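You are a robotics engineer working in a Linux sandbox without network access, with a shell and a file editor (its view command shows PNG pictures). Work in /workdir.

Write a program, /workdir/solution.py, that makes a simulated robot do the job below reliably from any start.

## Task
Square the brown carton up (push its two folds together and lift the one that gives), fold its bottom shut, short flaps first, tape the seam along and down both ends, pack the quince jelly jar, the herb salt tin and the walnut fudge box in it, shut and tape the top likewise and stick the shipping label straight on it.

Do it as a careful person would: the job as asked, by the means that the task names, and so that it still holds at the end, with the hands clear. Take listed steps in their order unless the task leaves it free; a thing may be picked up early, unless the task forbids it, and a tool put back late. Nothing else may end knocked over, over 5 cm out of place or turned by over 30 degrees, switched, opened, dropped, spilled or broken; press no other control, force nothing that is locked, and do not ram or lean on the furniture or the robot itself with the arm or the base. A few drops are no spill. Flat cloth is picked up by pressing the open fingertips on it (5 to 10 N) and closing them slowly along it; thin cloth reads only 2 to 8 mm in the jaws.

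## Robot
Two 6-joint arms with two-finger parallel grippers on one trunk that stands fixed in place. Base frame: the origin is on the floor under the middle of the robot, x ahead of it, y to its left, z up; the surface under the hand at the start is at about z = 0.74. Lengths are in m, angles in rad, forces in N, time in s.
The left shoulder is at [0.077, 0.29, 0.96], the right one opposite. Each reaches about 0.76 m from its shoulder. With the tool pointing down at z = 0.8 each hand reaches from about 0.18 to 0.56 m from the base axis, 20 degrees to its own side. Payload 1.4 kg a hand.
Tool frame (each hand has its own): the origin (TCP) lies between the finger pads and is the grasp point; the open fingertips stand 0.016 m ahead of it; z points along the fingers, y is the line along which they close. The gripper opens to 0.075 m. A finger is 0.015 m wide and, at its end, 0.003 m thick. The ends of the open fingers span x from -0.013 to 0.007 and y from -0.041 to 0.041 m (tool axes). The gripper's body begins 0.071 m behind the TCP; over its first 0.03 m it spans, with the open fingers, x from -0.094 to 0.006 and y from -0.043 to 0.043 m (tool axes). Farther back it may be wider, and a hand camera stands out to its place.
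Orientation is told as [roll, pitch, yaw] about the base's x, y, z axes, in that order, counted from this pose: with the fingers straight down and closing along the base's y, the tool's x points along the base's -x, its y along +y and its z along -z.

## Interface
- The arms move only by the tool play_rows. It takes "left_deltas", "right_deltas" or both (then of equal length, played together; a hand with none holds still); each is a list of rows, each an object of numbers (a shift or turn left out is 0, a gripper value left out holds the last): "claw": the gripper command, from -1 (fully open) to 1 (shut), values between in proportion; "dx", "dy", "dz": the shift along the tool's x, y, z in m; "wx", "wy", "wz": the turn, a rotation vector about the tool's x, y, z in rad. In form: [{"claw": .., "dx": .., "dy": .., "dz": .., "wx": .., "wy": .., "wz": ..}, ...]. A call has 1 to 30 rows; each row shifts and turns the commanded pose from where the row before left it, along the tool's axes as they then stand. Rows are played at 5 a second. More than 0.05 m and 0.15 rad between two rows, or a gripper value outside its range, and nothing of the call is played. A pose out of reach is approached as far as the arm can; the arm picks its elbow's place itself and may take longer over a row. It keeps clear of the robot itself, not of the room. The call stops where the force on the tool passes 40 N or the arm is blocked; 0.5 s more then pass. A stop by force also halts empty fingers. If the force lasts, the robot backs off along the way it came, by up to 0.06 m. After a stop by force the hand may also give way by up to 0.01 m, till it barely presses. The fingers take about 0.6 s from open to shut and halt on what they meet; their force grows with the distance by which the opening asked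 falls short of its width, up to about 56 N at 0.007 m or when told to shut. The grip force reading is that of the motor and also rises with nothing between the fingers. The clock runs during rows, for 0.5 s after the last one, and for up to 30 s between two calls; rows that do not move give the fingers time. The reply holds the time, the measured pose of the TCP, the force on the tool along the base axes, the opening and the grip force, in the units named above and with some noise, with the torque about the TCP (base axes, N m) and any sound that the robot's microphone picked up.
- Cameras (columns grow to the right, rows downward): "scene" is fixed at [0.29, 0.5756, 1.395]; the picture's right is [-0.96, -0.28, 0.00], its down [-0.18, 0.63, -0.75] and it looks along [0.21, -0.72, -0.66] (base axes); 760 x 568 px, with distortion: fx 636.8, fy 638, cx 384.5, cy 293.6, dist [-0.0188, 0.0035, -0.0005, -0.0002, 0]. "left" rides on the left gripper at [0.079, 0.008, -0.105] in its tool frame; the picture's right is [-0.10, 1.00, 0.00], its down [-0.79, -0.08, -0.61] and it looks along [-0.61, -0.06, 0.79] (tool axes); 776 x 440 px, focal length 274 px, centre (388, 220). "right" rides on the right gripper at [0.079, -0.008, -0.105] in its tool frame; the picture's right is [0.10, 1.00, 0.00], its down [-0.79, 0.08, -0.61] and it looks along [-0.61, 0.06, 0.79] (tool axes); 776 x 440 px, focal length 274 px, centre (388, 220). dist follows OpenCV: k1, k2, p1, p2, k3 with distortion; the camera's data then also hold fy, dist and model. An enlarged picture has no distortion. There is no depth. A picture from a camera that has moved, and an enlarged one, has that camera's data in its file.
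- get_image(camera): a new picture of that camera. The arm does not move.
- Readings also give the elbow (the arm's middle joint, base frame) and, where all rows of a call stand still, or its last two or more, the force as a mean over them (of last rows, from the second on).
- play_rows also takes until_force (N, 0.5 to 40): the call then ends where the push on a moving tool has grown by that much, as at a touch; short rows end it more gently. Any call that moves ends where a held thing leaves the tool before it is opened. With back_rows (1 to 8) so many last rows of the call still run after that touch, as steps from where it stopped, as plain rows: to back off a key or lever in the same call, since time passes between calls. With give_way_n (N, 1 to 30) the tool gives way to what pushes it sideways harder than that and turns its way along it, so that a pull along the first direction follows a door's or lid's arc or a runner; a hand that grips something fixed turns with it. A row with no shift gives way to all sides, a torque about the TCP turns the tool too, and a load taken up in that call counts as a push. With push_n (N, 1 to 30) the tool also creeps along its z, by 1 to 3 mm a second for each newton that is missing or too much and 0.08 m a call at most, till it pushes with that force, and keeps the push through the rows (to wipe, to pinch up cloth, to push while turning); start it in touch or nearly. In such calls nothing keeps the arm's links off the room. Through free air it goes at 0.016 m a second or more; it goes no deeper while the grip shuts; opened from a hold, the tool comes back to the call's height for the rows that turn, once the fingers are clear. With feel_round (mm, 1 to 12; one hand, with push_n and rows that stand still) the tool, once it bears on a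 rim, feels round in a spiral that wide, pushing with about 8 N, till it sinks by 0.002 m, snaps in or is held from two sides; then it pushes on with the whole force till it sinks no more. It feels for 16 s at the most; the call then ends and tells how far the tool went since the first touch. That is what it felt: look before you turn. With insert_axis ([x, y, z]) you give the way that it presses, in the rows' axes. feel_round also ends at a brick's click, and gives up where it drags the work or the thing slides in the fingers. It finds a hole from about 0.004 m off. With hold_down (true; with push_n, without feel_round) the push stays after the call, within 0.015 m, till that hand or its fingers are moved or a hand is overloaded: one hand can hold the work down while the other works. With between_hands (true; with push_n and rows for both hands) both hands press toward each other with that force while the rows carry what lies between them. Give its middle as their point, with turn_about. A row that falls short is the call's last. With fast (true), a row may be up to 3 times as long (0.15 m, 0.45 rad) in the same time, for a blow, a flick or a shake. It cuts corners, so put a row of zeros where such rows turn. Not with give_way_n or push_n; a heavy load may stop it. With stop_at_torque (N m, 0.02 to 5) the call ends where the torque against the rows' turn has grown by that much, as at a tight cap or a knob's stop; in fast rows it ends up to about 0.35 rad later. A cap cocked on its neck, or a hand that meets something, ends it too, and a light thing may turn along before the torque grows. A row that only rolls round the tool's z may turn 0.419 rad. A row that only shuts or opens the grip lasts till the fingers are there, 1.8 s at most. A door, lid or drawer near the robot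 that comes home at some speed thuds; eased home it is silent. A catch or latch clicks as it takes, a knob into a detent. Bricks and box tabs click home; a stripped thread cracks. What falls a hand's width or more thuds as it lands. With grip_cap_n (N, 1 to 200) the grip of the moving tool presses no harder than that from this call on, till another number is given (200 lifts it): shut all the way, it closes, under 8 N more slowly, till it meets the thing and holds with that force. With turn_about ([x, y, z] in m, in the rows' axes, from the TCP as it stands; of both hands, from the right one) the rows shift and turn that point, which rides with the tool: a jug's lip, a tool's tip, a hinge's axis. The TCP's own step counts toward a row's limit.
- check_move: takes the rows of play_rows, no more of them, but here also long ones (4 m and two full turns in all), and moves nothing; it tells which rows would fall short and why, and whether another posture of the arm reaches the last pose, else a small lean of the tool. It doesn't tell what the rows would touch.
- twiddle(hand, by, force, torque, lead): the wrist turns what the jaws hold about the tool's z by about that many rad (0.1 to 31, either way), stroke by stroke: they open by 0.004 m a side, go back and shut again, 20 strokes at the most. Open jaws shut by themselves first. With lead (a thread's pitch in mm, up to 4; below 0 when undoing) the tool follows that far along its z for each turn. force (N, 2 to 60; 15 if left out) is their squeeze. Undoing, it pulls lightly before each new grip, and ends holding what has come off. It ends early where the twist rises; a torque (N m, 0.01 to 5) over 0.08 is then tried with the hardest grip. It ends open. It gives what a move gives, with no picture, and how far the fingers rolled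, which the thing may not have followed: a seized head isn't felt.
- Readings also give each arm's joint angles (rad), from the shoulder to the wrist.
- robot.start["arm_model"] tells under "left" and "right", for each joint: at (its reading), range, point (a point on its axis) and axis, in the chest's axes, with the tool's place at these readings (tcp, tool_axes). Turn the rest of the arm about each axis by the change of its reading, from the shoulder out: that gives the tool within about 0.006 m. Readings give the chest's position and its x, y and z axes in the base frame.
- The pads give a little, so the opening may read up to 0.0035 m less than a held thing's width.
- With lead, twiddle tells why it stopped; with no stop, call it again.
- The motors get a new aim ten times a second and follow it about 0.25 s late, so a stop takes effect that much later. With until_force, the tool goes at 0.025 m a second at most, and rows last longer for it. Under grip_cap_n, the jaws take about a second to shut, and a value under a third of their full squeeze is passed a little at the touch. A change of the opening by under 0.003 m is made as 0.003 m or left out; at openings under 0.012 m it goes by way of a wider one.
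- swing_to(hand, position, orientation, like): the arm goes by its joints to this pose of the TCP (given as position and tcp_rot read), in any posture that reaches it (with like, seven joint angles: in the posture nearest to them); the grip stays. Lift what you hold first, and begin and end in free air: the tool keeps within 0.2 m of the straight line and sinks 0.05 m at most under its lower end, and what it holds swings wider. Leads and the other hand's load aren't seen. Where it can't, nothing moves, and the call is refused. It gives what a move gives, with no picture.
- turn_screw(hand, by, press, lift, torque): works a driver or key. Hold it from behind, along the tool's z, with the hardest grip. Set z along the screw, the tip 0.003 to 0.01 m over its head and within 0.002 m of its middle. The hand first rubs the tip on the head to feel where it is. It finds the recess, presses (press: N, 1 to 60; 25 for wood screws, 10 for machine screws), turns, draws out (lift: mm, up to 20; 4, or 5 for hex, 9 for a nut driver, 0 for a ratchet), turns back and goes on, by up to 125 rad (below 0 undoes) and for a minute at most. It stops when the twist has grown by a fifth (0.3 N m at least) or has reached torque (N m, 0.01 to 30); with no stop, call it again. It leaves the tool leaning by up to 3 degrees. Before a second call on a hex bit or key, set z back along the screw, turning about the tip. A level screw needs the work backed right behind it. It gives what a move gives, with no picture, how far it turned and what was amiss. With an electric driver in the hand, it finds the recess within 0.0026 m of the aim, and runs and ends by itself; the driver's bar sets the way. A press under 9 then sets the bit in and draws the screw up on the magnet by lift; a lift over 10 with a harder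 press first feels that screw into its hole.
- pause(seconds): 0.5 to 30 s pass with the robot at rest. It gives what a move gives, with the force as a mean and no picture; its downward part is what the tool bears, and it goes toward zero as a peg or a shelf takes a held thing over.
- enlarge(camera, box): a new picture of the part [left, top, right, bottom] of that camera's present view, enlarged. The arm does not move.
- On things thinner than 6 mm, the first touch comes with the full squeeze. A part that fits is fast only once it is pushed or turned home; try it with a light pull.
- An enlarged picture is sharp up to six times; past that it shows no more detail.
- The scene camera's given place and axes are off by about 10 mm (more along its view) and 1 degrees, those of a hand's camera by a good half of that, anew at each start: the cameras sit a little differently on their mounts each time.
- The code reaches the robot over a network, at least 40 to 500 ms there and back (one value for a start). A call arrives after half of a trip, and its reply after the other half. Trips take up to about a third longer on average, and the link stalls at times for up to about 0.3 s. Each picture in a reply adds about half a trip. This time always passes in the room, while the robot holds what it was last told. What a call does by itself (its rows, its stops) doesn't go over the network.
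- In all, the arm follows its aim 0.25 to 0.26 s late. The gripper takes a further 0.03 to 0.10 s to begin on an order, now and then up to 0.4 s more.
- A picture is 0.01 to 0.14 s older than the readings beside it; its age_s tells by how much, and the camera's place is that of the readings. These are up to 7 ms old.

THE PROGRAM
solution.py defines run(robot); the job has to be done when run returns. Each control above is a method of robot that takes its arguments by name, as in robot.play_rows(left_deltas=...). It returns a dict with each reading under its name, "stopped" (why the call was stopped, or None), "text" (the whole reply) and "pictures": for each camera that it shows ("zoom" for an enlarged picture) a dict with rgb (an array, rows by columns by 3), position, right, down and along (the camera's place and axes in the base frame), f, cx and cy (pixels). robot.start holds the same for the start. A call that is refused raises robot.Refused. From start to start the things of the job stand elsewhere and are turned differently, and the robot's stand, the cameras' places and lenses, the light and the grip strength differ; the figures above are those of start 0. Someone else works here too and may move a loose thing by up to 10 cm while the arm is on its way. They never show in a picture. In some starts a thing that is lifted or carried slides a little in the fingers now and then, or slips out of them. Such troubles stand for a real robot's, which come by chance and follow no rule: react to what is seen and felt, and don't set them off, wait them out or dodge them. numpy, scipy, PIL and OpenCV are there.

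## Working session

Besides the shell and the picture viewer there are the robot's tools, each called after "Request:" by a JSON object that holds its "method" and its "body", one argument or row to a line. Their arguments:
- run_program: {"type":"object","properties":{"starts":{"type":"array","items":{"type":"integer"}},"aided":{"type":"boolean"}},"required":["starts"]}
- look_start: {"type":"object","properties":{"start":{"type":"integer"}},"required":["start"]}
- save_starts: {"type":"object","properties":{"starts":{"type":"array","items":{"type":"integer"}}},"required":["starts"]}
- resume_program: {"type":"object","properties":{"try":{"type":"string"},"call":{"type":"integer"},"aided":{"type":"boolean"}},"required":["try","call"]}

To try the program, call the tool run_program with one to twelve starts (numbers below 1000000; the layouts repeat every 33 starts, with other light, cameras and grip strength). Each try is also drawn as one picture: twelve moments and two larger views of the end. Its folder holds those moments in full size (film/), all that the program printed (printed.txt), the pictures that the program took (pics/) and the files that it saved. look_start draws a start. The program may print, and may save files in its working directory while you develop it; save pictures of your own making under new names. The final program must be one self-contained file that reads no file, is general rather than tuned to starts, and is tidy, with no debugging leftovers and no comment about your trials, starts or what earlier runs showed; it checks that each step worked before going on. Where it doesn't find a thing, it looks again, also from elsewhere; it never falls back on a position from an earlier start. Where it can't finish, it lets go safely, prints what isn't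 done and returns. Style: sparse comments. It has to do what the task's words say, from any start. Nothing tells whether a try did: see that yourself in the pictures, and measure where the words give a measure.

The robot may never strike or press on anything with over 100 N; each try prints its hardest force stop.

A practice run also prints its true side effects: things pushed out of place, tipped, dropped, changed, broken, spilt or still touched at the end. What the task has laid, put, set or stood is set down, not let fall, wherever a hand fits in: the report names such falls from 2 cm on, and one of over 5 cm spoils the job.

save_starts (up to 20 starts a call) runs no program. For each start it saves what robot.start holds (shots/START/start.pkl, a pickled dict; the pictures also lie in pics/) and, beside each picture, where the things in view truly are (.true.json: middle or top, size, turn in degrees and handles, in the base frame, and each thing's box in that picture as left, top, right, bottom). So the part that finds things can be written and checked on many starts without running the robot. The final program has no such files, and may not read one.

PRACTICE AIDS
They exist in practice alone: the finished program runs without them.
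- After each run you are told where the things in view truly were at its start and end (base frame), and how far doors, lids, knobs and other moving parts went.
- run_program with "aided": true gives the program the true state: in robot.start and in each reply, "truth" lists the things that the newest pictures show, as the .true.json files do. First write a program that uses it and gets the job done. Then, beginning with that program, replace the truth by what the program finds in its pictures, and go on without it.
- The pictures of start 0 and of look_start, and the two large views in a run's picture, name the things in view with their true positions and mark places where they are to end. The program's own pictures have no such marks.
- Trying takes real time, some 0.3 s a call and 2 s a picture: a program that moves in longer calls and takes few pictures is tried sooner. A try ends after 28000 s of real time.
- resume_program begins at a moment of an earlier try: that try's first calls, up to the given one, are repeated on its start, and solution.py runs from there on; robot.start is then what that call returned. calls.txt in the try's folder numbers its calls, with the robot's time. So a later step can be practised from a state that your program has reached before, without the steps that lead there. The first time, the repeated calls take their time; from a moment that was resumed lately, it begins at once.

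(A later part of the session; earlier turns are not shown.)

Request:
{"method": "run_program", "body": {
  "starts": [288,289,290,291,292,293,294,295,296,297,298,299]
}}

```text
start 288: the program ran to its end; ended at 1024 s after 582 calls; force stops 0; side effects: none; picture: runs/122_start288/film.png
truly, at the start (base frame, m): brown carton middle [0.422, -0.152, 0.742], turned -168.0 degrees; quince jelly jar middle [0.589, 0.059, 0.777], turned -100.0 degrees; brown carton inside top [0.412, -0.106, 0.816], turned -168.0 degrees; herb salt tin middle [0.676, 0.151, 0.77], turned -144.0 degrees; walnut fudge box middle [0.57, 0.179, 0.758], turned -122.0 degrees; shipping label middle [0.685, -0.024, 0.815], turned -156.0 degrees; brown carton back wall middle [0.281, -0.183, 0.751], turned to 178.0 degrees (shut 90.0, open 0.0); brown carton back bottom flap middle [0.261, -0.094, 0.751], turned to 0.0 degrees (shut 90.0, open 0.0); brown carton right bottom flap middle [0.23, -0.105, 0.744], turned to 0.0 degrees (shut 90.0, open 0.0); brown carton back top flap middle [0.3, -0.271, 0.751], turned to 0.1 degrees (shut 90.0, open 0.0); brown carton front bottom flap middle [0.403, -0.064, 0.742], turned to 0.0 degrees (shut 90.0, open 0.0); brown carton left wall middle [0.454, -0.145, 0.749], turned to 2.0 degrees (shut 90.0, open 0.0); brown carton left bottom flap middle [0.436, -0.061, 0.749], turned to 0.0 degrees (shut 90.0, open 0.0); brown carton front top flap middle [0.441, -0.24, 0.742], turned to 0.1 degrees (shut 90.0, open 0.0); brown carton left top flap middle [0.472, -0.229, 0.749], turned to 0.0 degrees (shut 90.0, open 0.0); red tape gun middle [0.295, -0.372, 0.769], turned -51.0 degrees
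truly, at the end (base frame, m): brown carton middle [0.43, -0.253, 0.795], turned 131.0 degrees; walnut fudge box middle [0.508, -0.181, 0.765], turned -52.0 degrees; shipping label middle [0.46, -0.226, 0.85], turned -140.0 degrees; brown carton front top flap middle [0.458, -0.229, 0.848], turned to 90.3 degrees (shut 90.0, open 0.0); brown carton right top flap middle [0.44, -0.15, 0.844], turned to 89.9 degrees (shut 90.0, open 0.0); red tape gun middle [0.294, -0.373, 0.769], turned -52.0 degrees; brown carton right wall middle [0.415, -0.123, 0.795], turned to 88.9 degrees (shut 90.0, open 0.0); brown carton back top flap middle [0.513, -0.178, 0.848], turned to 90.2 degrees (shut 90.0, open 0.0); brown carton left top flap middle [0.531, -0.257, 0.844], turned to 89.9 degrees (shut 90.0, open 0.0); brown carton left wall middle [0.556, -0.284, 0.795], turned to 88.9 degrees (shut 90.0, open 0.0); brown carton back wall middle [0.541, -0.154, 0.795], turned to 91.1 degrees (shut 90.0, open 0.0)
truly, parts that move: brown carton back wall turns from 90 (shut) to 0 (open) degrees: 178 at the start, 45 to 178 on the way, 91.1 at the end; brown carton back bottom flap turns from 90 (shut) to 0 (open) degrees: 0 at the start, -16.3 to 90.4 on the way, 90 at the end; brown carton right bottom flap turns from 90 (shut) to 0 (open) degrees: 0 at the start, 0 to 146.9 on the way, 89.7 at the end; brown carton back top flap turns from 90 (shut) to 0 (open) degrees: 0.1 at the start, -0.4 to 90.3 on the way, 90.2 at the end; brown carton front bottom flap turns from 90 (shut) to 0 (open) degrees: 0 at the start, -17.6 to 90.3 on the way, 90 at the end; brown carton left wall turns from 90 (shut) to 0 (open) degrees: 2 at the start, 2 to 135 on the way, 88.9 at the end;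 brown carton left bottom flap turns from 90 (shut) to 0 (open) degrees: 0 at the start, -0.2 to 142.5 on the way, 89.7 at the end; brown carton front top flap turns from 90 (shut) to 0 (open) degrees: 0.1 at the start, -2.3 to 90.3 on the way, 90.3 at the end
The carton is packed, taped and labelled.

start 289: the program ran to its end; ended at 1032 s after 613 calls; force stops 0; side effects: none; picture: runs/122_start289/film.png
truly, at the start (base frame, m): brown carton middle [0.446, -0.051, 0.742], turned -60.0 degrees; quince jelly jar middle [0.437, 0.116, 0.777], turned -108.0 degrees; brown carton inside top [0.405, -0.075, 0.816], turned -60.0 degrees; herb salt tin middle [0.44, 0.205, 0.77], turned -112.0 degrees; walnut fudge box middle [0.332, 0.191, 0.758], turned -96.0 degrees; shipping label middle [0.598, 0.132, 0.815], turned -53.0 degrees; brown carton left bottom flap middle [0.355, -0.066, 0.748], turned to 0.0 degrees (shut 90.0, open 0.0); brown carton front bottom flap middle [0.368, -0.096, 0.742], turned to 0.0 degrees (shut 90.0, open 0.0); brown carton left wall middle [0.429, -0.023, 0.748], turned to 2.0 degrees (shut 90.0, open 0.0); brown carton back bottom flap middle [0.441, -0.221, 0.751], turned to 0.0 degrees (shut 90.0, open 0.0); brown carton left top flap middle [0.504, 0.021, 0.748], turned to 0.0 degrees (shut 90.0, open 0.0); brown carton right bottom flap middle [0.461, -0.247, 0.744], turned to -0.0 degrees (shut 90.0, open 0.0); brown carton back wall middle [0.519, -0.176, 0.751], turned to 178.0 degrees (shut 90.0, open 0.0); brown carton front top flap middle [0.524, -0.005, 0.742], turned to 0.0 degrees (shut 90.0, open 0.0); label stand middle [0.622, 0.15, 0.777], turned -53.0 degrees; brown carton right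 wall middle [0.536, -0.204, 0.744], turned to 2.0 degrees (shut 90.0, open 0.0)
truly, at the end (base frame, m): brown carton middle [0.431, -0.255, 0.795], turned 133.0 degrees; shipping label middle [0.507, -0.177, 0.85], turned -136.0 degrees; brown carton front top flap middle [0.458, -0.23, 0.848], turned to 90.2 degrees (shut 90.0, open 0.0); brown carton right top flap middle [0.437, -0.15, 0.844], turned to 89.9 degrees (shut 90.0, open 0.0); brown carton right wall middle [0.41, -0.124, 0.795], turned to 87.7 degrees (shut 90.0, open 0.0); brown carton back top flap middle [0.509, -0.174, 0.848], turned to 90.2 degrees (shut 90.0, open 0.0); brown carton left top flap middle [0.531, -0.254, 0.844], turned to 89.9 degrees (shut 90.0, open 0.0); brown carton front bottom flap middle [0.458, -0.23, 0.742], turned to 90.0 degrees (shut 90.0, open 0.0); brown carton back wall middle [0.536, -0.149, 0.795], turned to 92.3 degrees (shut 90.0, open 0.0); brown carton left wall middle [0.557, -0.28, 0.795], turned to 87.7 degrees (shut 90.0, open 0.0); brown carton left bottom flap middle [0.531, -0.254, 0.745], turned to 89.7 degrees (shut 90.0, open 0.0)
truly, parts that move: brown carton left bottom flap turns from 90 (shut) to 0 (open) degrees: 0 at the start, 0 to 143.4 on the way, 89.7 at the end; brown carton front bottom flap turns from 90 (shut) to 0 (open) degrees: 0 at the start, -17.6 to 90.2 on the way, 90 at the end; brown carton left wall turns from 90 (shut) to 0 (open) degrees: 2 at the start, 2 to 135 on the way, 87.7 at the end; brown carton back bottom flap turns from 90 (shut) to 0 (open) degrees: 0 at the start, -16.5 to 90.4 on the way, 90 at the end; brown carton left top flap turns from 90 (shut) to 0 (open) degrees: 0 at the start, -1.2 to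 150.5 on the way, 89.9 at the end; brown carton right bottom flap turns from 90 (shut) to 0 (open) degrees: -0 at the start, -0 to 146.8 on the way, 89.7 at the end; brown carton back wall turns from 90 (shut) to 0 (open) degrees: 178 at the start, 45 to 178 on the way, 92.3 at the end; brown carton front top flap turns from 90 (shut) to 0 (open) degrees: 0 at the start, -2.3 to 90.3 on the way, 90.2 at the end
The carton is packed, taped and labelled.

start 290: the program ran to its end; ended at 996 s after 593 calls; force stops 0; side effects: none; picture: runs/122_start290/film.png
truly, at the start (base frame, m): brown carton middle [0.454, -0.063, 0.742], turned -114.0 degrees; quince jelly jar middle [0.457, 0.129, 0.777], turned -104.0 degrees; brown carton inside top [0.411, -0.044, 0.816], turned -114.0 degrees; herb salt tin middle [0.475, 0.209, 0.77], turned -91.0 degrees; walnut fudge box middle [0.342, 0.216, 0.758], turned -138.0 degrees; shipping label middle [0.574, 0.174, 0.815], turned -103.0 degrees; brown carton back bottom flap middle [0.312, -0.158, 0.751], turned to 0.0 degrees (shut 90.0, open 0.0); brown carton front bottom flap middle [0.372, -0.026, 0.742], turned to 0.0 degrees (shut 90.0, open 0.0); brown carton left bottom flap middle [0.389, 0.002, 0.748], turned to 0.0 degrees (shut 90.0, open 0.0); brown carton right bottom flap middle [0.302, -0.189, 0.744], turned to -0.0 degrees (shut 90.0, open 0.0); brown carton back wall middle [0.394, -0.195, 0.751], turned to 178.0 degrees (shut 90.0, open 0.0); brown carton left wall middle [0.467, -0.034, 0.748], turned to 2.0 degrees (shut 90.0, open 0.0); brown carton right wall middle [0.38, -0.225, 0.744], turned to 2.0 degrees (shut 90.0, open 0.0); label stand middle [0.603,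 0.167, 0.777], turned -103.0 degrees; brown carton back top flap middle [0.476, -0.232, 0.751], turned to 0.0 degrees (shut 90.0, open 0.0); brown carton front top flap middle [0.536, -0.1, 0.742], turned to 0.0 degrees (shut 90.0, open 0.0)
truly, at the end (base frame, m): brown carton middle [0.431, -0.253, 0.795], turned 131.0 degrees; shipping label middle [0.514, -0.179, 0.85], turned -139.0 degrees; brown carton front top flap middle [0.459, -0.229, 0.848], turned to 90.2 degrees (shut 90.0, open 0.0); brown carton right top flap middle [0.44, -0.148, 0.844], turned to 90.0 degrees (shut 90.0, open 0.0); brown carton right wall middle [0.415, -0.121, 0.795], turned to 87.4 degrees (shut 90.0, open 0.0); brown carton back top flap middle [0.511, -0.175, 0.848], turned to 90.3 degrees (shut 90.0, open 0.0); brown carton left top flap middle [0.529, -0.256, 0.844], turned to 90.0 degrees (shut 90.0, open 0.0); brown carton left wall middle [0.555, -0.283, 0.795], turned to 87.4 degrees (shut 90.0, open 0.0); brown carton back wall middle [0.539, -0.151, 0.795], turned to 92.6 degrees (shut 90.0, open 0.0)
truly, parts that move: brown carton back bottom flap turns from 90 (shut) to 0 (open) degrees: 0 at the start, -26.1 to 90.3 on the way, 90 at the end; brown carton front bottom flap turns from 90 (shut) to 0 (open) degrees: 0 at the start, -9.4 to 90.3 on the way, 90 at the end; brown carton left bottom flap turns from 90 (shut) to 0 (open) degrees: 0 at the start, 0 to 143.1 on the way, 89.7 at the end; brown carton right bottom flap turns from 90 (shut) to 0 (open) degrees: -0 at the start, -0.2 to 145.9 on the way, 89.7 at the end; brown carton back wall turns from 90 (shut) to 0 (open) degrees: 178 at the start, 45 to 178 on the way, 92.6 at the end; brown carton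 left wall turns from 90 (shut) to 0 (open) degrees: 2 at the start, 2 to 135 on the way, 87.4 at the end; brown carton right wall turns from 90 (shut) to 0 (open) degrees: 2 at the start, 2 to 135 on the way, 87.4 at the end; brown carton back top flap turns from 90 (shut) to 0 (open) degrees: 0 at the start, 0 to 90.3 on the way, 90.3 at the end
The carton is packed, taped and labelled.

start 291: the program ran to its end; ended at 957 s after 587 calls; force stops 0; side effects: none; picture: runs/122_start291/film.png
truly, at the start (base frame, m): brown carton middle [0.496, -0.017, 0.742], turned -90.0 degrees; quince jelly jar middle [0.496, 0.16, 0.777], turned -90.0 degrees; brown carton inside top [0.448, -0.017, 0.816], turned -90.0 degrees; herb salt tin middle [0.496, 0.26, 0.77], turned -90.0 degrees; walnut fudge box middle [0.399, 0.229, 0.758], turned -113.0 degrees; shipping label middle [0.609, 0.2, 0.815], turned -90.0 degrees; brown carton front bottom flap middle [0.405, -0.017, 0.742], turned to 0.0 degrees (shut 90.0, open 0.0); brown carton left bottom flap middle [0.409, 0.016, 0.748], turned to 0.0 degrees (shut 90.0, open 0.0); brown carton back bottom flap middle [0.405, -0.162, 0.751], turned to 0.0 degrees (shut 90.0, open 0.0); brown carton right bottom flap middle [0.409, -0.195, 0.744], turned to -0.0 degrees (shut 90.0, open 0.0); brown carton left wall middle [0.495, 0.016, 0.748], turned to 2.0 degrees (shut 90.0, open 0.0); brown carton back wall middle [0.495, -0.162, 0.751], turned to 178.0 degrees (shut 90.0, open 0.0); brown carton right wall middle [0.495, -0.195, 0.744], turned to 2.0 degrees (shut 90.0, open 0.0); brown carton left top flap middle [0.582, 0.016, 0.748], turned to 0.0 degrees (shut 90.0, open 0.0);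 brown carton front top flap middle [0.586, -0.017, 0.742], turned to 0.0 degrees (shut 90.0, open 0.0); brown carton back top flap middle [0.586, -0.162, 0.751], turned to 0.0 degrees (shut 90.0, open 0.0)
truly, at the end (base frame, m): brown carton middle [0.433, -0.25, 0.795], turned 134.0 degrees; shipping label middle [0.512, -0.179, 0.85], turned -138.0 degrees; brown carton front top flap middle [0.459, -0.225, 0.848], turned to 90.2 degrees (shut 90.0, open 0.0); brown carton right top flap middle [0.437, -0.147, 0.844], turned to 90.0 degrees (shut 90.0, open 0.0); brown carton right wall middle [0.411, -0.12, 0.795], turned to 88.6 degrees (shut 90.0, open 0.0); brown carton back top flap middle [0.511, -0.17, 0.848], turned to 90.3 degrees (shut 90.0, open 0.0); brown carton left top flap middle [0.533, -0.248, 0.844], turned to 90.0 degrees (shut 90.0, open 0.0); brown carton front bottom flap middle [0.459, -0.225, 0.742], turned to 90.0 degrees (shut 90.0, open 0.0); brown carton back wall middle [0.538, -0.145, 0.795], turned to 91.4 degrees (shut 90.0, open 0.0); brown carton left wall middle [0.559, -0.274, 0.795], turned to 88.6 degrees (shut 90.0, open 0.0)
truly, parts that move: brown carton front bottom flap turns from 90 (shut) to 0 (open) degrees: 0 at the start, -15.9 to 90.3 on the way, 90 at the end; brown carton left bottom flap turns from 90 (shut) to 0 (open) degrees: 0 at the start, 0 to 141.8 on the way, 89.7 at the end; brown carton back bottom flap turns from 90 (shut) to 0 (open) degrees: 0 at the start, -18 to 90.4 on the way, 90 at the end; brown carton right bottom flap turns from 90 (shut) to 0 (open) degrees: -0 at the start, -0 to 145.6 on the way, 89.7 at the end; brown carton left wall turns from 90 (shut) to 0 (open) degrees: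 2 at the start, 2 to 135 on the way, 88.6 at the end; brown carton back wall turns from 90 (shut) to 0 (open) degrees: 178 at the start, 45 to 178 on the way, 91.4 at the end; brown carton right wall turns from 90 (shut) to 0 (open) degrees: 2 at the start, 2 to 135 on the way, 88.6 at the end; brown carton left top flap turns from 90 (shut) to 0 (open) degrees: 0 at the start, -1.4 to 147.6 on the way, 90 at the end
The carton is packed, taped and labelled.

start 292: the program ran to its end; ended at 1004 s after 624 calls; force stops 0; side effects: none; picture: runs/122_start292/film.png
truly, at the start (base frame, m): brown carton middle [0.502, -0.115, 0.742], turned -70.0 degrees; quince jelly jar middle [0.441, 0.062, 0.777], turned -93.0 degrees; brown carton inside top [0.457, -0.131, 0.816], turned -70.0 degrees; herb salt tin middle [0.459, 0.178, 0.77], turned -104.0 degrees; walnut fudge box middle [0.369, 0.151, 0.758], turned -92.0 degrees; shipping label middle [0.566, 0.078, 0.815], turned -80.0 degrees; brown carton left bottom flap middle [0.409, -0.113, 0.748], turned to 0.0 degrees (shut 90.0, open 0.0); brown carton front bottom flap middle [0.417, -0.145, 0.742], turned to 0.0 degrees (shut 90.0, open 0.0); brown carton left wall middle [0.49, -0.084, 0.748], turned to 2.0 degrees (shut 90.0, open 0.0); brown carton back bottom flap middle [0.466, -0.282, 0.751], turned to 0.0 degrees (shut 90.0, open 0.0); brown carton back wall middle [0.551, -0.251, 0.751], turned to 178.0 degrees (shut 90.0, open 0.0); brown carton left top flap middle [0.572, -0.055, 0.748], turned to 0.0 degrees (shut 90.0, open 0.0); brown carton front top flap middle [0.586, -0.084, 0.742], turned to 0.0 degrees (shut 90.0, open 0.0); brown carton back top flap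 middle [0.636, -0.22, 0.751], turned to 0.0 degrees (shut 90.0, open 0.0); label stand middle [0.595, 0.083, 0.777], turned -80.0 degrees
truly, at the end (base frame, m): brown carton middle [0.433, -0.252, 0.795], turned 133.0 degrees; walnut fudge box middle [0.511, -0.172, 0.765], turned 132.0 degrees; shipping label middle [0.513, -0.172, 0.851], turned -139.0 degrees; brown carton front top flap middle [0.461, -0.227, 0.848], turned to 90.2 degrees (shut 90.0, open 0.0); brown carton right top flap middle [0.441, -0.149, 0.844], turned to 89.9 degrees (shut 90.0, open 0.0); brown carton right wall middle [0.415, -0.122, 0.795], turned to 88.9 degrees (shut 90.0, open 0.0); brown carton back top flap middle [0.514, -0.174, 0.848], turned to 90.1 degrees (shut 90.0, open 0.0); brown carton left top flap middle [0.534, -0.253, 0.844], turned to 89.9 degrees (shut 90.0, open 0.0); brown carton right bottom flap middle [0.441, -0.149, 0.745], turned to 89.7 degrees (shut 90.0, open 0.0); brown carton left wall middle [0.56, -0.279, 0.795], turned to 88.9 degrees (shut 90.0, open 0.0); brown carton back wall middle [0.541, -0.149, 0.795], turned to 91.1 degrees (shut 90.0, open 0.0)
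truly, parts that move: brown carton left bottom flap turns from 90 (shut) to 0 (open) degrees: 0 at the start, 0 to 143.1 on the way, 89.7 at the end; brown carton front bottom flap turns from 90 (shut) to 0 (open) degrees: 0 at the start, -16.9 to 90.1 on the way, 90 at the end; brown carton left wall turns from 90 (shut) to 0 (open) degrees: 2 at the start, 2 to 135 on the way, 88.9 at the end; brown carton back bottom flap turns from 90 (shut) to 0 (open) degrees: 0 at the start, -16.3 to 90.4 on the way, 90 at the end; brown carton back wall turns from 90 (shut) to 0 (open) degrees: 178 at the start, 45 to 178 on the way, 91.1 at the end; brown carton left top flap turns from 90 (shut) to 0 (open) degrees: 0 at the start, -1.2 to 143.7 on the way, 89.9 at the end; brown carton front top flap turns from 90 (shut) to 0 (open) degrees: 0 at the start, -0.8 to 90.3 on the way, 90.2 at the end; brown carton back top flap turns from 90 (shut) to 0 (open) degrees: 0 at the start, -0.3 to 90.1 on the way, 90.1 at the end
Starting afresh, since the arm was stopped (stopped in row 6 (left hand): the held thing left the tool; the commanded pose is now the measured one).
The carton is packed, taped and labelled.

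start 293: the program ran to its end; ended at 1146 s after 632 calls; force stops 0; side effects: none; picture: runs/122_start293/film.png
truly, at the start (base frame, m): brown carton middle [0.485, -0.181, 0.742], turned -96.0 degrees; quince jelly jar middle [0.428, 0.045, 0.777], turned -84.0 degrees; brown carton inside top [0.438, -0.177, 0.816], turned -96.0 degrees; herb salt tin middle [0.423, 0.16, 0.77], turned -108.0 degrees; walnut fudge box middle [0.318, 0.101, 0.758], turned -73.0 degrees; shipping label middle [0.546, 0.116, 0.815], turned -88.0 degrees; brown carton back bottom flap middle [0.38, -0.316, 0.751], turned to 0.0 degrees (shut 90.0, open 0.0); brown carton front bottom flap middle [0.395, -0.172, 0.742], turned to 0.0 degrees (shut 90.0, open 0.0); brown carton left bottom flap middle [0.402, -0.14, 0.748], turned to 0.0 degrees (shut 90.0, open 0.0); brown carton back wall middle [0.47, -0.325, 0.751], turned to 178.0 degrees (shut 90.0, open 0.0); brown carton left wall middle [0.488, -0.149, 0.748], turned to 2.0 degrees (shut 90.0, open 0.0); brown carton back top flap middle [0.56, -0.335, 0.751], turned to 0.0 degrees (shut 90.0, open 0.0); brown carton front top flap middle [0.574, -0.19, 0.742], turned to 0.0 degrees (shut 90.0, open 0.0); brown carton left top flap middle [0.574, -0.158, 0.748], turned to 0.0 degrees (shut 90.0, open 0.0); red tape gun middle [0.541, -0.523, 0.769], turned 6.0 degrees
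truly, at the end (base frame, m): brown carton middle [0.434, -0.253, 0.795], turned 133.0 degrees; walnut fudge box middle [0.511, -0.175, 0.765], turned 133.0 degrees; shipping label middle [0.512, -0.182, 0.85], turned -141.0 degrees; brown carton front top flap middle [0.461, -0.227, 0.848], turned to 90.2 degrees (shut 90.0, open 0.0); brown carton right top flap middle [0.44, -0.149, 0.844], turned to 89.9 degrees (shut 90.0, open 0.0); brown carton right wall middle [0.414, -0.122, 0.795], turned to 88.4 degrees (shut 90.0, open 0.0); brown carton back top flap middle [0.513, -0.174, 0.848], turned to 90.2 degrees (shut 90.0, open 0.0); brown carton left top flap middle [0.534, -0.252, 0.844], turned to 89.9 degrees (shut 90.0, open 0.0); brown carton back wall middle [0.54, -0.148, 0.795], turned to 91.6 degrees (shut 90.0, open 0.0); brown carton left wall middle [0.56, -0.279, 0.795], turned to 88.4 degrees (shut 90.0, open 0.0)
truly, parts that move: brown carton back bottom flap turns from 90 (shut) to 0 (open) degrees: 0 at the start, -16.4 to 90.4 on the way, 90 at the end; brown carton front bottom flap turns from 90 (shut) to 0 (open) degrees: 0 at the start, -17.4 to 90.3 on the way, 90 at the end; brown carton left bottom flap turns from 90 (shut) to 0 (open) degrees: 0 at the start, 0 to 146.1 on the way, 89.7 at the end; brown carton back wall turns from 90 (shut) to 0 (open) degrees: 178 at the start, 45 to 178 on the way, 91.6 at the end; brown carton left wall turns from 90 (shut) to 0 (open) degrees: 2 at the start, 2 to 135 on the way, 88.4 at the end; brown carton back top flap turns from 90 (shut) to 0 (open) degrees: 0 at the start, -0.7 to 90.2 on the way, 90.2 at the end; brown carton front top flap turns from 90 (shut) to 0 (open) degrees: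 0 at the start, 0 to 90.3 on the way, 90.2 at the end; brown carton left top flap turns from 90 (shut) to 0 (open) degrees: 0 at the start, -1.4 to 146.1 on the way, 89.9 at the end
Starting afresh, since the arm was stopped (stopped in row 12 (right hand): the held thing left the tool; the commanded pose is now the measured one).
The carton is packed, taped and labelled.

start 294: the program ran to its end; ended at 1345 s after 670 calls; force stops 0; side effects: none; picture: runs/122_start294/film.png
truly, at the start (base frame, m): brown carton middle [0.446, -0.157, 0.742], turned -74.0 degrees; quince jelly jar middle [0.497, 0.137, 0.777], turned -99.0 degrees; brown carton inside top [0.401, -0.17, 0.816], turned -74.0 degrees; herb salt tin middle [0.508, 0.229, 0.77], turned -63.0 degrees; walnut fudge box middle [0.394, 0.142, 0.758], turned 68.0 degrees; shipping label middle [0.63, 0.141, 0.815], turned -111.0 degrees; brown carton left bottom flap middle [0.354, -0.149, 0.748], turned to 0.0 degrees (shut 90.0, open 0.0); brown carton front bottom flap middle [0.359, -0.182, 0.742], turned to 0.0 degrees (shut 90.0, open 0.0); brown carton left wall middle [0.437, -0.126, 0.748], turned to 2.0 degrees (shut 90.0, open 0.0); brown carton back bottom flap middle [0.398, -0.321, 0.751], turned to 0.0 degrees (shut 90.0, open 0.0); brown carton left top flap middle [0.52, -0.103, 0.748], turned to 0.0 degrees (shut 90.0, open 0.0); brown carton front top flap middle [0.533, -0.133, 0.742], turned to 0.0 degrees (shut 90.0, open 0.0); brown carton back wall middle [0.485, -0.297, 0.751], turned to 178.0 degrees (shut 90.0, open 0.0); brown carton right bottom flap middle [0.411, -0.351, 0.744], turned to -0.0 degrees (shut 90.0, open 0.0); brown carton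 right wall middle [0.494, -0.328, 0.744], turned to 2.0 degrees (shut 90.0, open 0.0); brown carton back top flap middle [0.572, -0.272, 0.751], turned to 0.0 degrees (shut 90.0, open 0.0)
truly, at the end (base frame, m): brown carton middle [0.431, -0.255, 0.795], turned 132.0 degrees; shipping label middle [0.511, -0.182, 0.85], turned -139.0 degrees; brown carton front top flap middle [0.458, -0.23, 0.848], turned to 90.2 degrees (shut 90.0, open 0.0); brown carton right top flap middle [0.438, -0.151, 0.844], turned to 90.0 degrees (shut 90.0, open 0.0); brown carton right wall middle [0.413, -0.124, 0.795], turned to 88.9 degrees (shut 90.0, open 0.0); brown carton back top flap middle [0.512, -0.177, 0.848], turned to 90.3 degrees (shut 90.0, open 0.0); brown carton left top flap middle [0.532, -0.255, 0.844], turned to 90.0 degrees (shut 90.0, open 0.0); brown carton front bottom flap middle [0.458, -0.23, 0.742], turned to 90.0 degrees (shut 90.0, open 0.0); brown carton left wall middle [0.557, -0.282, 0.795], turned to 88.9 degrees (shut 90.0, open 0.0); brown carton back wall middle [0.539, -0.152, 0.795], turned to 91.1 degrees (shut 90.0, open 0.0)
truly, parts that move: brown carton left bottom flap turns from 90 (shut) to 0 (open) degrees: 0 at the start, 0 to 139.6 on the way, 89.7 at the end; brown carton front bottom flap turns from 90 (shut) to 0 (open) degrees: 0 at the start, -12.2 to 90.3 on the way, 90 at the end; brown carton left wall turns from 90 (shut) to 0 (open) degrees: 2 at the start, 2 to 135 on the way, 88.9 at the end; brown carton back bottom flap turns from 90 (shut) to 0 (open) degrees: 0 at the start, -22.3 to 90.4 on the way, 90 at the end; brown carton left top flap turns from 90 (shut) to 0 (open) degrees: 0 at the start, -1.5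 to 142.1 on the way, 90 at the end; brown carton front top flap turns from 90 (shut) to 0 (open) degrees: 0 at the start, -1.7 to 90.3 on the way, 90.2 at the end; brown carton back wall turns from 90 (shut) to 0 (open) degrees: 178 at the start, 45 to 178 on the way, 91.1 at the end; brown carton right bottom flap turns from 90 (shut) to 0 (open) degrees: -0 at the start, -0.1 to 139.7 on the way, 89.7 at the end
Starting afresh, since the arm was stopped (stopped in row 4 (right hand): the held thing left the tool; the commanded pose is now the measured one).
Starting afresh, since the tape gun does not sit right in the fingers.
The carton is packed, taped and labelled.

start 295: the program ran to its end; ended at 1113 s after 605 calls; force stops 0; side effects: none; picture: runs/122_start295/film.png
truly, at the start (base frame, m): brown carton middle [0.505, -0.193, 0.742], turned -108.0 degrees; quince jelly jar middle [0.453, 0.038, 0.777], turned -82.0 degrees; brown carton inside top [0.46, -0.178, 0.816], turned -108.0 degrees; herb salt tin middle [0.451, 0.116, 0.77], turned -97.0 degrees; walnut fudge box middle [0.344, 0.011, 0.758], turned -157.0 degrees; shipping label middle [0.56, 0.026, 0.815], turned -98.0 degrees; brown carton front bottom flap middle [0.419, -0.165, 0.742], turned to 0.0 degrees (shut 90.0, open 0.0); brown carton left bottom flap middle [0.433, -0.135, 0.748], turned to 0.0 degrees (shut 90.0, open 0.0); brown carton back bottom flap middle [0.375, -0.303, 0.751], turned to 0.0 degrees (shut 90.0, open 0.0); brown carton right bottom flap middle [0.369, -0.335, 0.744], turned to -0.0 degrees (shut 90.0, open 0.0); brown carton left wall middle [0.515, -0.162, 0.748], turned to 2.0 degrees (shut 90.0, open 0.0); brown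 carton back wall middle [0.461, -0.331, 0.751], turned to 178.0 degrees (shut 90.0, open 0.0); brown carton right wall middle [0.451, -0.362, 0.744], turned to 2.0 degrees (shut 90.0, open 0.0); brown carton left top flap middle [0.597, -0.188, 0.748], turned to 0.0 degrees (shut 90.0, open 0.0); brown carton front top flap middle [0.591, -0.22, 0.742], turned to 0.0 degrees (shut 90.0, open 0.0); brown carton back top flap middle [0.546, -0.358, 0.751], turned to 0.0 degrees (shut 90.0, open 0.0)
truly, at the end (base frame, m): brown carton middle [0.433, -0.251, 0.795], turned 133.0 degrees; shipping label middle [0.512, -0.179, 0.85], turned -139.0 degrees; brown carton front top flap middle [0.46, -0.226, 0.848], turned to 90.2 degrees (shut 90.0, open 0.0); brown carton right top flap middle [0.439, -0.148, 0.844], turned to 90.0 degrees (shut 90.0, open 0.0); brown carton right wall middle [0.413, -0.122, 0.795], turned to 88.8 degrees (shut 90.0, open 0.0); brown carton back top flap middle [0.513, -0.173, 0.848], turned to 90.3 degrees (shut 90.0, open 0.0); brown carton left top flap middle [0.534, -0.251, 0.844], turned to 90.0 degrees (shut 90.0, open 0.0); brown carton front bottom flap middle [0.46, -0.226, 0.742], turned to 90.0 degrees (shut 90.0, open 0.0); brown carton left wall middle [0.559, -0.278, 0.795], turned to 88.8 degrees (shut 90.0, open 0.0); brown carton back wall middle [0.54, -0.148, 0.795], turned to 91.2 degrees (shut 90.0, open 0.0)
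truly, parts that move: brown carton front bottom flap turns from 90 (shut) to 0 (open) degrees: 0 at the start, -17.9 to 90.3 on the way, 90 at the end; brown carton left bottom flap turns from 90 (shut) to 0 (open) degrees: 0 at the start, 0 to 140.2 on the way, 89.7 at the end; brown carton back bottom flap turns from 90 (shut) to 0 (open) degrees: 0 at the start, -16.7 to 90.3 on the way, 90 at the end; brown carton right bottom flap turns from 90 (shut) to 0 (open) degrees: -0 at the start, -0 to 139.7 on the way, 89.7 at the end; brown carton left wall turns from 90 (shut) to 0 (open) degrees: 2 at the start, 2 to 135 on the way, 88.8 at the end; brown carton back wall turns from 90 (shut) to 0 (open) degrees: 178 at the start, 45 to 178 on the way, 91.2 at the end; brown carton right wall turns from 90 (shut) to 0 (open) degrees: 2 at the start, 2 to 135 on the way, 88.8 at the end; brown carton left top flap turns from 90 (shut) to 0 (open) degrees: 0 at the start, -1.4 to 143.8 on the way, 90 at the end
The carton is packed, taped and labelled.

start 296: the program ran to its end; ended at 1057 s after 617 calls; force stops 0; side effects: none; picture: runs/122_start296/film.png
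truly, at the start (base frame, m): brown carton middle [0.522, -0.169, 0.742], turned -85.0 degrees; quince jelly jar middle [0.526, 0.03, 0.777], turned -80.0 degrees; brown carton inside top [0.475, -0.173, 0.816], turned -85.0 degrees; herb salt tin middle [0.513, 0.106, 0.77], turned -95.0 degrees; walnut fudge box middle [0.362, 0.015, 0.758], turned 91.0 degrees; shipping label middle [0.646, 0.014, 0.815], turned -104.0 degrees; brown carton front bottom flap middle [0.433, -0.177, 0.742], turned to 0.0 degrees (shut 90.0, open 0.0); brown carton left bottom flap middle [0.434, -0.144, 0.748], turned to 0.0 degrees (shut 90.0, open 0.0); brown carton back bottom flap middle [0.445, -0.321, 0.751], turned to 0.0 degrees (shut 90.0, open 0.0); brown carton left wall middle [0.52, -0.137, 0.748], turned to 2.0 degrees (shut 90.0, open 0.0); brown carton back wall middle [0.535, -0.313, 0.751], turned to 178.0 degrees (shut 90.0, open 0.0); brown carton left top flap middle [0.606, -0.129, 0.748], turned to 0.0 degrees (shut 90.0, open 0.0); brown carton front top flap middle [0.612, -0.161, 0.742], turned to 0.0 degrees (shut 90.0, open 0.0); red tape gun middle [0.502, -0.483, 0.769], turned 3.0 degrees; brown carton back top flap middle [0.625, -0.306, 0.751], turned to 0.0 degrees (shut 90.0, open 0.0)
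truly, at the end (base frame, m): brown carton middle [0.432, -0.253, 0.795], turned 132.0 degrees; walnut fudge box middle [0.514, -0.18, 0.765], turned -48.0 degrees; shipping label middle [0.51, -0.181, 0.85], turned -138.0 degrees; brown carton front top flap middle [0.46, -0.228, 0.848], turned to 90.2 degrees (shut 90.0, open 0.0); brown carton right top flap middle [0.44, -0.15, 0.844], turned to 90.0 degrees (shut 90.0, open 0.0); brown carton right wall middle [0.415, -0.123, 0.795], turned to 88.9 degrees (shut 90.0, open 0.0); brown carton back top flap middle [0.513, -0.176, 0.848], turned to 90.3 degrees (shut 90.0, open 0.0); brown carton left top flap middle [0.533, -0.254, 0.844], turned to 90.0 degrees (shut 90.0, open 0.0); brown carton right bottom flap middle [0.44, -0.15, 0.745], turned to 89.7 degrees (shut 90.0, open 0.0); brown carton left wall middle [0.558, -0.281, 0.795], turned to 88.9 degrees (shut 90.0, open 0.0); brown carton back wall middle [0.541, -0.151, 0.795], turned to 91.1 degrees (shut 90.0, open 0.0)
truly, parts that move: brown carton front bottom flap turns from 90 (shut) to 0 (open) degrees: 0 at the start, -16.1 to 90.2 on the way, 90 at the end; brown carton left bottom flap turns from 90 (shut) to 0 (open) degrees: 0 at the start, 0 to 141.1 on the way, 89.7 at the end; brown carton back bottom flap turns from 90 (shut) to 0 (open) degrees: 0 at the start, -16.6 to 90.4 on the way, 90 at the end; brown carton left wall turns from 90 (shut) to 0 (open) degrees: 2 at the start, 2 to 135 on the way, 88.9 at the end; brown carton back wall turns from 90 (shut) to 0 (open) degrees: 178 at the start, 45 to 178 on the way, 91.1 at the end; brown carton left top flap turns from 90 (shut) to 0 (open) degrees: 0 at the start, -1.4 to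 141.2 on the way, 90 at the end; brown carton front top flap turns from 90 (shut) to 0 (open) degrees: 0 at the start, -1.1 to 90.3 on the way, 90.2 at the end; brown carton back top flap turns from 90 (shut) to 0 (open) degrees: 0 at the start, -0.2 to 90.3 on the way, 90.3 at the end
Starting afresh, since the arm was stopped (stopped in row 1 (left hand): the held thing left the tool; the commanded pose is now the measured one).
The carton is packed, taped and labelled.

start 297: the program ran to its end; ended at 1027 s after 616 calls; force stops 0; side effects: none; picture: runs/122_start297/film.png
truly, at the start (base frame, m): brown carton middle [0.514, -0.099, 0.742], turned -78.0 degrees; quince jelly jar middle [0.47, 0.096, 0.777], turned -117.0 degrees; brown carton inside top [0.468, -0.109, 0.816], turned -78.0 degrees; herb salt tin middle [0.494, 0.234, 0.77], turned -77.0 degrees; walnut fudge box middle [0.373, 0.19, 0.758], turned 99.0 degrees; shipping label middle [0.607, 0.147, 0.815], turned -79.0 degrees; brown carton left bottom flap middle [0.423, -0.085, 0.748], turned to 0.0 degrees (shut 90.0, open 0.0); brown carton front bottom flap middle [0.426, -0.118, 0.742], turned to 0.0 degrees (shut 90.0, open 0.0); brown carton back bottom flap middle [0.457, -0.259, 0.751], turned to 0.0 degrees (shut 90.0, open 0.0); brown carton left wall middle [0.507, -0.067, 0.748], turned to 2.0 degrees (shut 90.0, open 0.0); brown carton right bottom flap middle [0.467, -0.29, 0.744], turned to -0.0 degrees (shut 90.0, open 0.0); brown carton back wall middle [0.545, -0.24, 0.751], turned to 178.0 degrees (shut 90.0, open 0.0); brown carton right wall middle [0.552, -0.272, 0.744], turned to 2.0 degrees (shut 90.0, open 0.0); brown carton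 left top flap middle [0.592, -0.049, 0.748], turned to 0.0 degrees (shut 90.0, open 0.0); brown carton front top flap middle [0.602, -0.08, 0.742], turned to 0.0 degrees (shut 90.0, open 0.0); brown carton back top flap middle [0.633, -0.221, 0.751], turned to 0.0 degrees (shut 90.0, open 0.0)
truly, at the end (base frame, m): brown carton middle [0.431, -0.255, 0.795], turned 133.0 degrees; shipping label middle [0.517, -0.185, 0.85], turned -138.0 degrees; brown carton front top flap middle [0.458, -0.23, 0.848], turned to 90.2 degrees (shut 90.0, open 0.0); brown carton right top flap middle [0.437, -0.15, 0.844], turned to 90.0 degrees (shut 90.0, open 0.0); brown carton right wall middle [0.411, -0.124, 0.795], turned to 87.8 degrees (shut 90.0, open 0.0); brown carton back top flap middle [0.509, -0.175, 0.848], turned to 90.3 degrees (shut 90.0, open 0.0); brown carton left top flap middle [0.53, -0.255, 0.844], turned to 90.0 degrees (shut 90.0, open 0.0); brown carton back wall middle [0.536, -0.15, 0.795], turned to 92.2 degrees (shut 90.0, open 0.0); brown carton left wall middle [0.556, -0.281, 0.795], turned to 87.8 degrees (shut 90.0, open 0.0)
truly, parts that move: brown carton left bottom flap turns from 90 (shut) to 0 (open) degrees: 0 at the start, 0 to 141.2 on the way, 89.7 at the end; brown carton front bottom flap turns from 90 (shut) to 0 (open) degrees: 0 at the start, -17.2 to 90.3 on the way, 90 at the end; brown carton back bottom flap turns from 90 (shut) to 0 (open) degrees: 0 at the start, -17 to 90.4 on the way, 90 at the end; brown carton left wall turns from 90 (shut) to 0 (open) degrees: 2 at the start, 2 to 135 on the way, 87.8 at the end; brown carton right bottom flap turns from 90 (shut) to 0 (open) degrees: -0 at the start, -0.1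 to 140.1 on the way, 89.7 at the end; brown carton back wall turns from 90 (shut) to 0 (open) degrees: 178 at the start, 45 to 178 on the way, 92.2 at the end; brown carton right wall turns from 90 (shut) to 0 (open) degrees: 2 at the start, 2 to 135 on the way, 87.8 at the end; brown carton left top flap turns from 90 (shut) to 0 (open) degrees: 0 at the start, -1.2 to 147.1 on the way, 90 at the end
Starting afresh, since the arm was stopped (stopped in row 6 (right hand): the held thing left the tool; the commanded pose is now the measured one).
The carton is packed, taped and labelled.

start 298: the program ran to its end; ended at 245 s after 124 calls; force stops 0; side effects: none; picture: runs/122_start298/film.png
truly, at the start (base frame, m): quince jelly jar middle [0.416, 0.13, 0.777], turned -100.0 degrees; brown carton inside top [0.401, -0.055, 0.816], turned -110.0 degrees; herb salt tin middle [0.387, 0.23, 0.77], turned -81.0 degrees; walnut fudge box middle [0.278, 0.198, 0.758], turned 121.0 degrees; shipping label middle [0.533, 0.115, 0.815], turned -71.0 degrees; brown carton front bottom flap middle [0.361, -0.04, 0.742], turned to 0.0 degrees (shut 90.0, open 0.0); brown carton left bottom flap middle [0.376, -0.011, 0.748], turned to 0.0 degrees (shut 90.0, open 0.0); brown carton back bottom flap middle [0.311, -0.176, 0.751], turned to 0.0 degrees (shut 90.0, open 0.0); brown carton right bottom flap middle [0.304, -0.208, 0.744], turned to -0.0 degrees (shut 90.0, open 0.0); brown carton left wall middle [0.457, -0.04, 0.748], turned to 2.0 degrees (shut 90.0, open 0.0); brown carton back wall middle [0.396, -0.207, 0.751], turned to 178.0 degrees (shut 90.0, open 0.0); brown carton right wall middle [0.384, -0.238, 0.744], turned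 to 2.0 degrees (shut 90.0, open 0.0); label stand middle [0.561, 0.125, 0.777], turned -71.0 degrees; brown carton left top flap middle [0.538, -0.07, 0.748], turned to 0.0 degrees (shut 90.0, open 0.0); brown carton front top flap middle [0.53, -0.102, 0.742], turned to 0.0 degrees (shut 90.0, open 0.0); brown carton back top flap middle [0.48, -0.238, 0.751], turned to 0.0 degrees (shut 90.0, open 0.0)
truly, at the end (base frame, m): brown carton middle [0.445, -0.071, 0.742], turned -110.0 degrees; quince jelly jar middle [0.416, 0.13, 0.777], turned -100.0 degrees; brown carton inside top [0.401, -0.055, 0.816], turned -110.0 degrees; herb salt tin middle [0.387, 0.23, 0.77], turned -81.0 degrees; shipping label middle [0.533, 0.115, 0.815], turned -71.0 degrees; brown carton right bottom flap middle [0.304, -0.208, 0.744], turned to -0.0 degrees (shut 90.0, open 0.0); brown carton back bottom flap middle [0.311, -0.176, 0.751], turned to 0.0 degrees (shut 90.0, open 0.0); brown carton right wall middle [0.384, -0.238, 0.744], turned to 2.0 degrees (shut 90.0, open 0.0); brown carton back wall middle [0.396, -0.207, 0.751], turned to 178.0 degrees (shut 90.0, open 0.0); red tape gun middle [0.393, -0.398, 0.769], turned -9.0 degrees; brown carton right top flap middle [0.465, -0.267, 0.744], turned to -0.0 degrees (shut 90.0, open 0.0); brown carton back top flap middle [0.48, -0.238, 0.751], turned to 0.0 degrees (shut 90.0, open 0.0); brown carton front bottom flap middle [0.361, -0.04, 0.742], turned to 0.0 degrees (shut 90.0, open 0.0); brown carton left bottom flap middle [0.376, -0.011, 0.748], turned to 0.0 degrees (shut 90.0, open 0.0)
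truly, parts that move: brown carton front bottom flap turns from 90 (shut) to 0 (open) degrees: 0 at the start, 0 to 0 on the way, 0 at the end; brown carton left bottom flap turns from 90 (shut) to 0 (open) degrees: 0 at the start, 0 to 0 on the way, 0 at the end; brown carton back bottom flap turns from 90 (shut) to 0 (open) degrees: 0 at the start, 0 to 0 on the way, 0 at the end; brown carton right bottom flap turns from 90 (shut) to 0 (open) degrees: -0 at the start, -0 to -0 on the way, -0 at the end; brown carton left wall turns from 90 (shut) to 0 (open) degrees: 2 at the start, 2 to 2 on the way, 2 at the end; brown carton back wall turns from 90 (shut) to 0 (open) degrees: 178 at the start, 178 to 178 on the way, 178 at the end; brown carton right wall turns from 90 (shut) to 0 (open) degrees: 2 at the start, 2 to 2 on the way, 2 at the end; brown carton left top flap turns from 90 (shut) to 0 (open) degrees: 0 at the start, 0 to 0 on the way, 0 at the end
Starting afresh, since there is no room for the tape gun.
Starting afresh, since there is no room for the tape gun.
Starting afresh, since there is no room for the tape gun.
Starting afresh, since there is no room for the tape gun.
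Starting afresh, since there is no room for the tape gun.
Stopped, since there is no room for the tape gun. Not done: lay the tape gun ready, square the carton up, fold the bottom shut, tape the bottom, turn the carton over, pack the goods, fold the top shut, tape the top, stick the label on, put the tape gun back.

start 299: the program ran to its end; ended at 1150 s after 631 calls; force stops 0; side effects: none; picture: runs/122_start299/film.png
truly, at the start (base frame, m): brown carton middle [0.441, -0.183, 0.742], turned -95.0 degrees; quince jelly jar middle [0.452, 0.032, 0.777], turned -88.0 degrees; brown carton inside top [0.394, -0.178, 0.816], turned -95.0 degrees; herb salt tin middle [0.469, 0.134, 0.77], turned -97.0 degrees; walnut fudge box middle [0.365, 0.072, 0.758], turned -101.0 degrees; shipping label middle [0.55, 0.042, 0.815], turned -82.0 degrees; brown carton back bottom flap middle [0.337, -0.319, 0.751], turned to 0.0 degrees (shut 90.0, open 0.0); brown carton front bottom flap middle [0.351, -0.174, 0.742], turned to 0.0 degrees (shut 90.0, open 0.0); brown carton left bottom flap middle [0.358, -0.142, 0.748], turned to 0.0 degrees (shut 90.0, open 0.0); brown carton right bottom flap middle [0.338, -0.351, 0.744], turned to -0.0 degrees (shut 90.0, open 0.0); brown carton back wall middle [0.427, -0.327, 0.751], turned to 178.0 degrees (shut 90.0, open 0.0); brown carton left wall middle [0.444, -0.15, 0.748], turned to 2.0 degrees (shut 90.0, open 0.0); brown carton right wall middle [0.424, -0.36, 0.744], turned to 2.0 degrees (shut 90.0, open 0.0); brown carton back top flap middle [0.517, -0.335, 0.751], turned to 0.0 degrees (shut 90.0, open 0.0); brown carton front top flap middle [0.53, -0.191, 0.742], turned to 0.0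 degrees (shut 90.0, open 0.0); brown carton left top flap middle [0.529, -0.158, 0.748], turned to 0.0 degrees (shut 90.0, open 0.0)
truly, at the end (base frame, m): brown carton middle [0.436, -0.254, 0.795], turned 131.0 degrees; shipping label middle [0.525, -0.175, 0.85], turned -139.0 degrees; brown carton front top flap middle [0.464, -0.229, 0.848], turned to 90.2 degrees (shut 90.0, open 0.0); brown carton right top flap middle [0.445, -0.15, 0.844], turned to 89.8 degrees (shut 90.0, open 0.0); brown carton right wall middle [0.42, -0.123, 0.795], turned to 88.2 degrees (shut 90.0, open 0.0); brown carton back top flap middle [0.517, -0.176, 0.848], turned to 90.1 degrees (shut 90.0, open 0.0); brown carton left top flap middle [0.536, -0.256, 0.844], turned to 89.9 degrees (shut 90.0, open 0.0); brown carton front bottom flap middle [0.464, -0.229, 0.742], turned to 90.0 degrees (shut 90.0, open 0.0); brown carton left wall middle [0.562, -0.283, 0.795], turned to 88.2 degrees (shut 90.0, open 0.0); brown carton back wall middle [0.545, -0.152, 0.795], turned to 91.8 degrees (shut 90.0, open 0.0)
truly, parts that move: brown carton back bottom flap turns from 90 (shut) to 0 (open) degrees: 0 at the start, -16.1 to 90.4 on the way, 90 at the end; brown carton front bottom flap turns from 90 (shut) to 0 (open) degrees: 0 at the start, -17.7 to 90.1 on the way, 90 at the end; brown carton left bottom flap turns from 90 (shut) to 0 (open) degrees: 0 at the start, 0 to 141 on the way, 89.7 at the end; brown carton right bottom flap turns from 90 (shut) to 0 (open) degrees: -0 at the start, -0 to 147.1 on the way, 89.7 at the end; brown carton back wall turns from 90 (shut) to 0 (open) degrees: 178 at the start, 45 to 178 on the way, 91.8 at the end; brown carton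 left wall turns from 90 (shut) to 0 (open) degrees: 2 at the start, 2 to 135 on the way, 88.2 at the end; brown carton right wall turns from 90 (shut) to 0 (open) degrees: 2 at the start, 2 to 135 on the way, 88.2 at the end; brown carton back top flap turns from 90 (shut) to 0 (open) degrees: 0 at the start, -0.1 to 90.1 on the way, 90.1 at the end
Starting afresh, since the arm was stopped (stopped in row 6 (right hand): the held thing left the tool; the commanded pose is now the measured one).
The carton is packed, taped and labelled.
```

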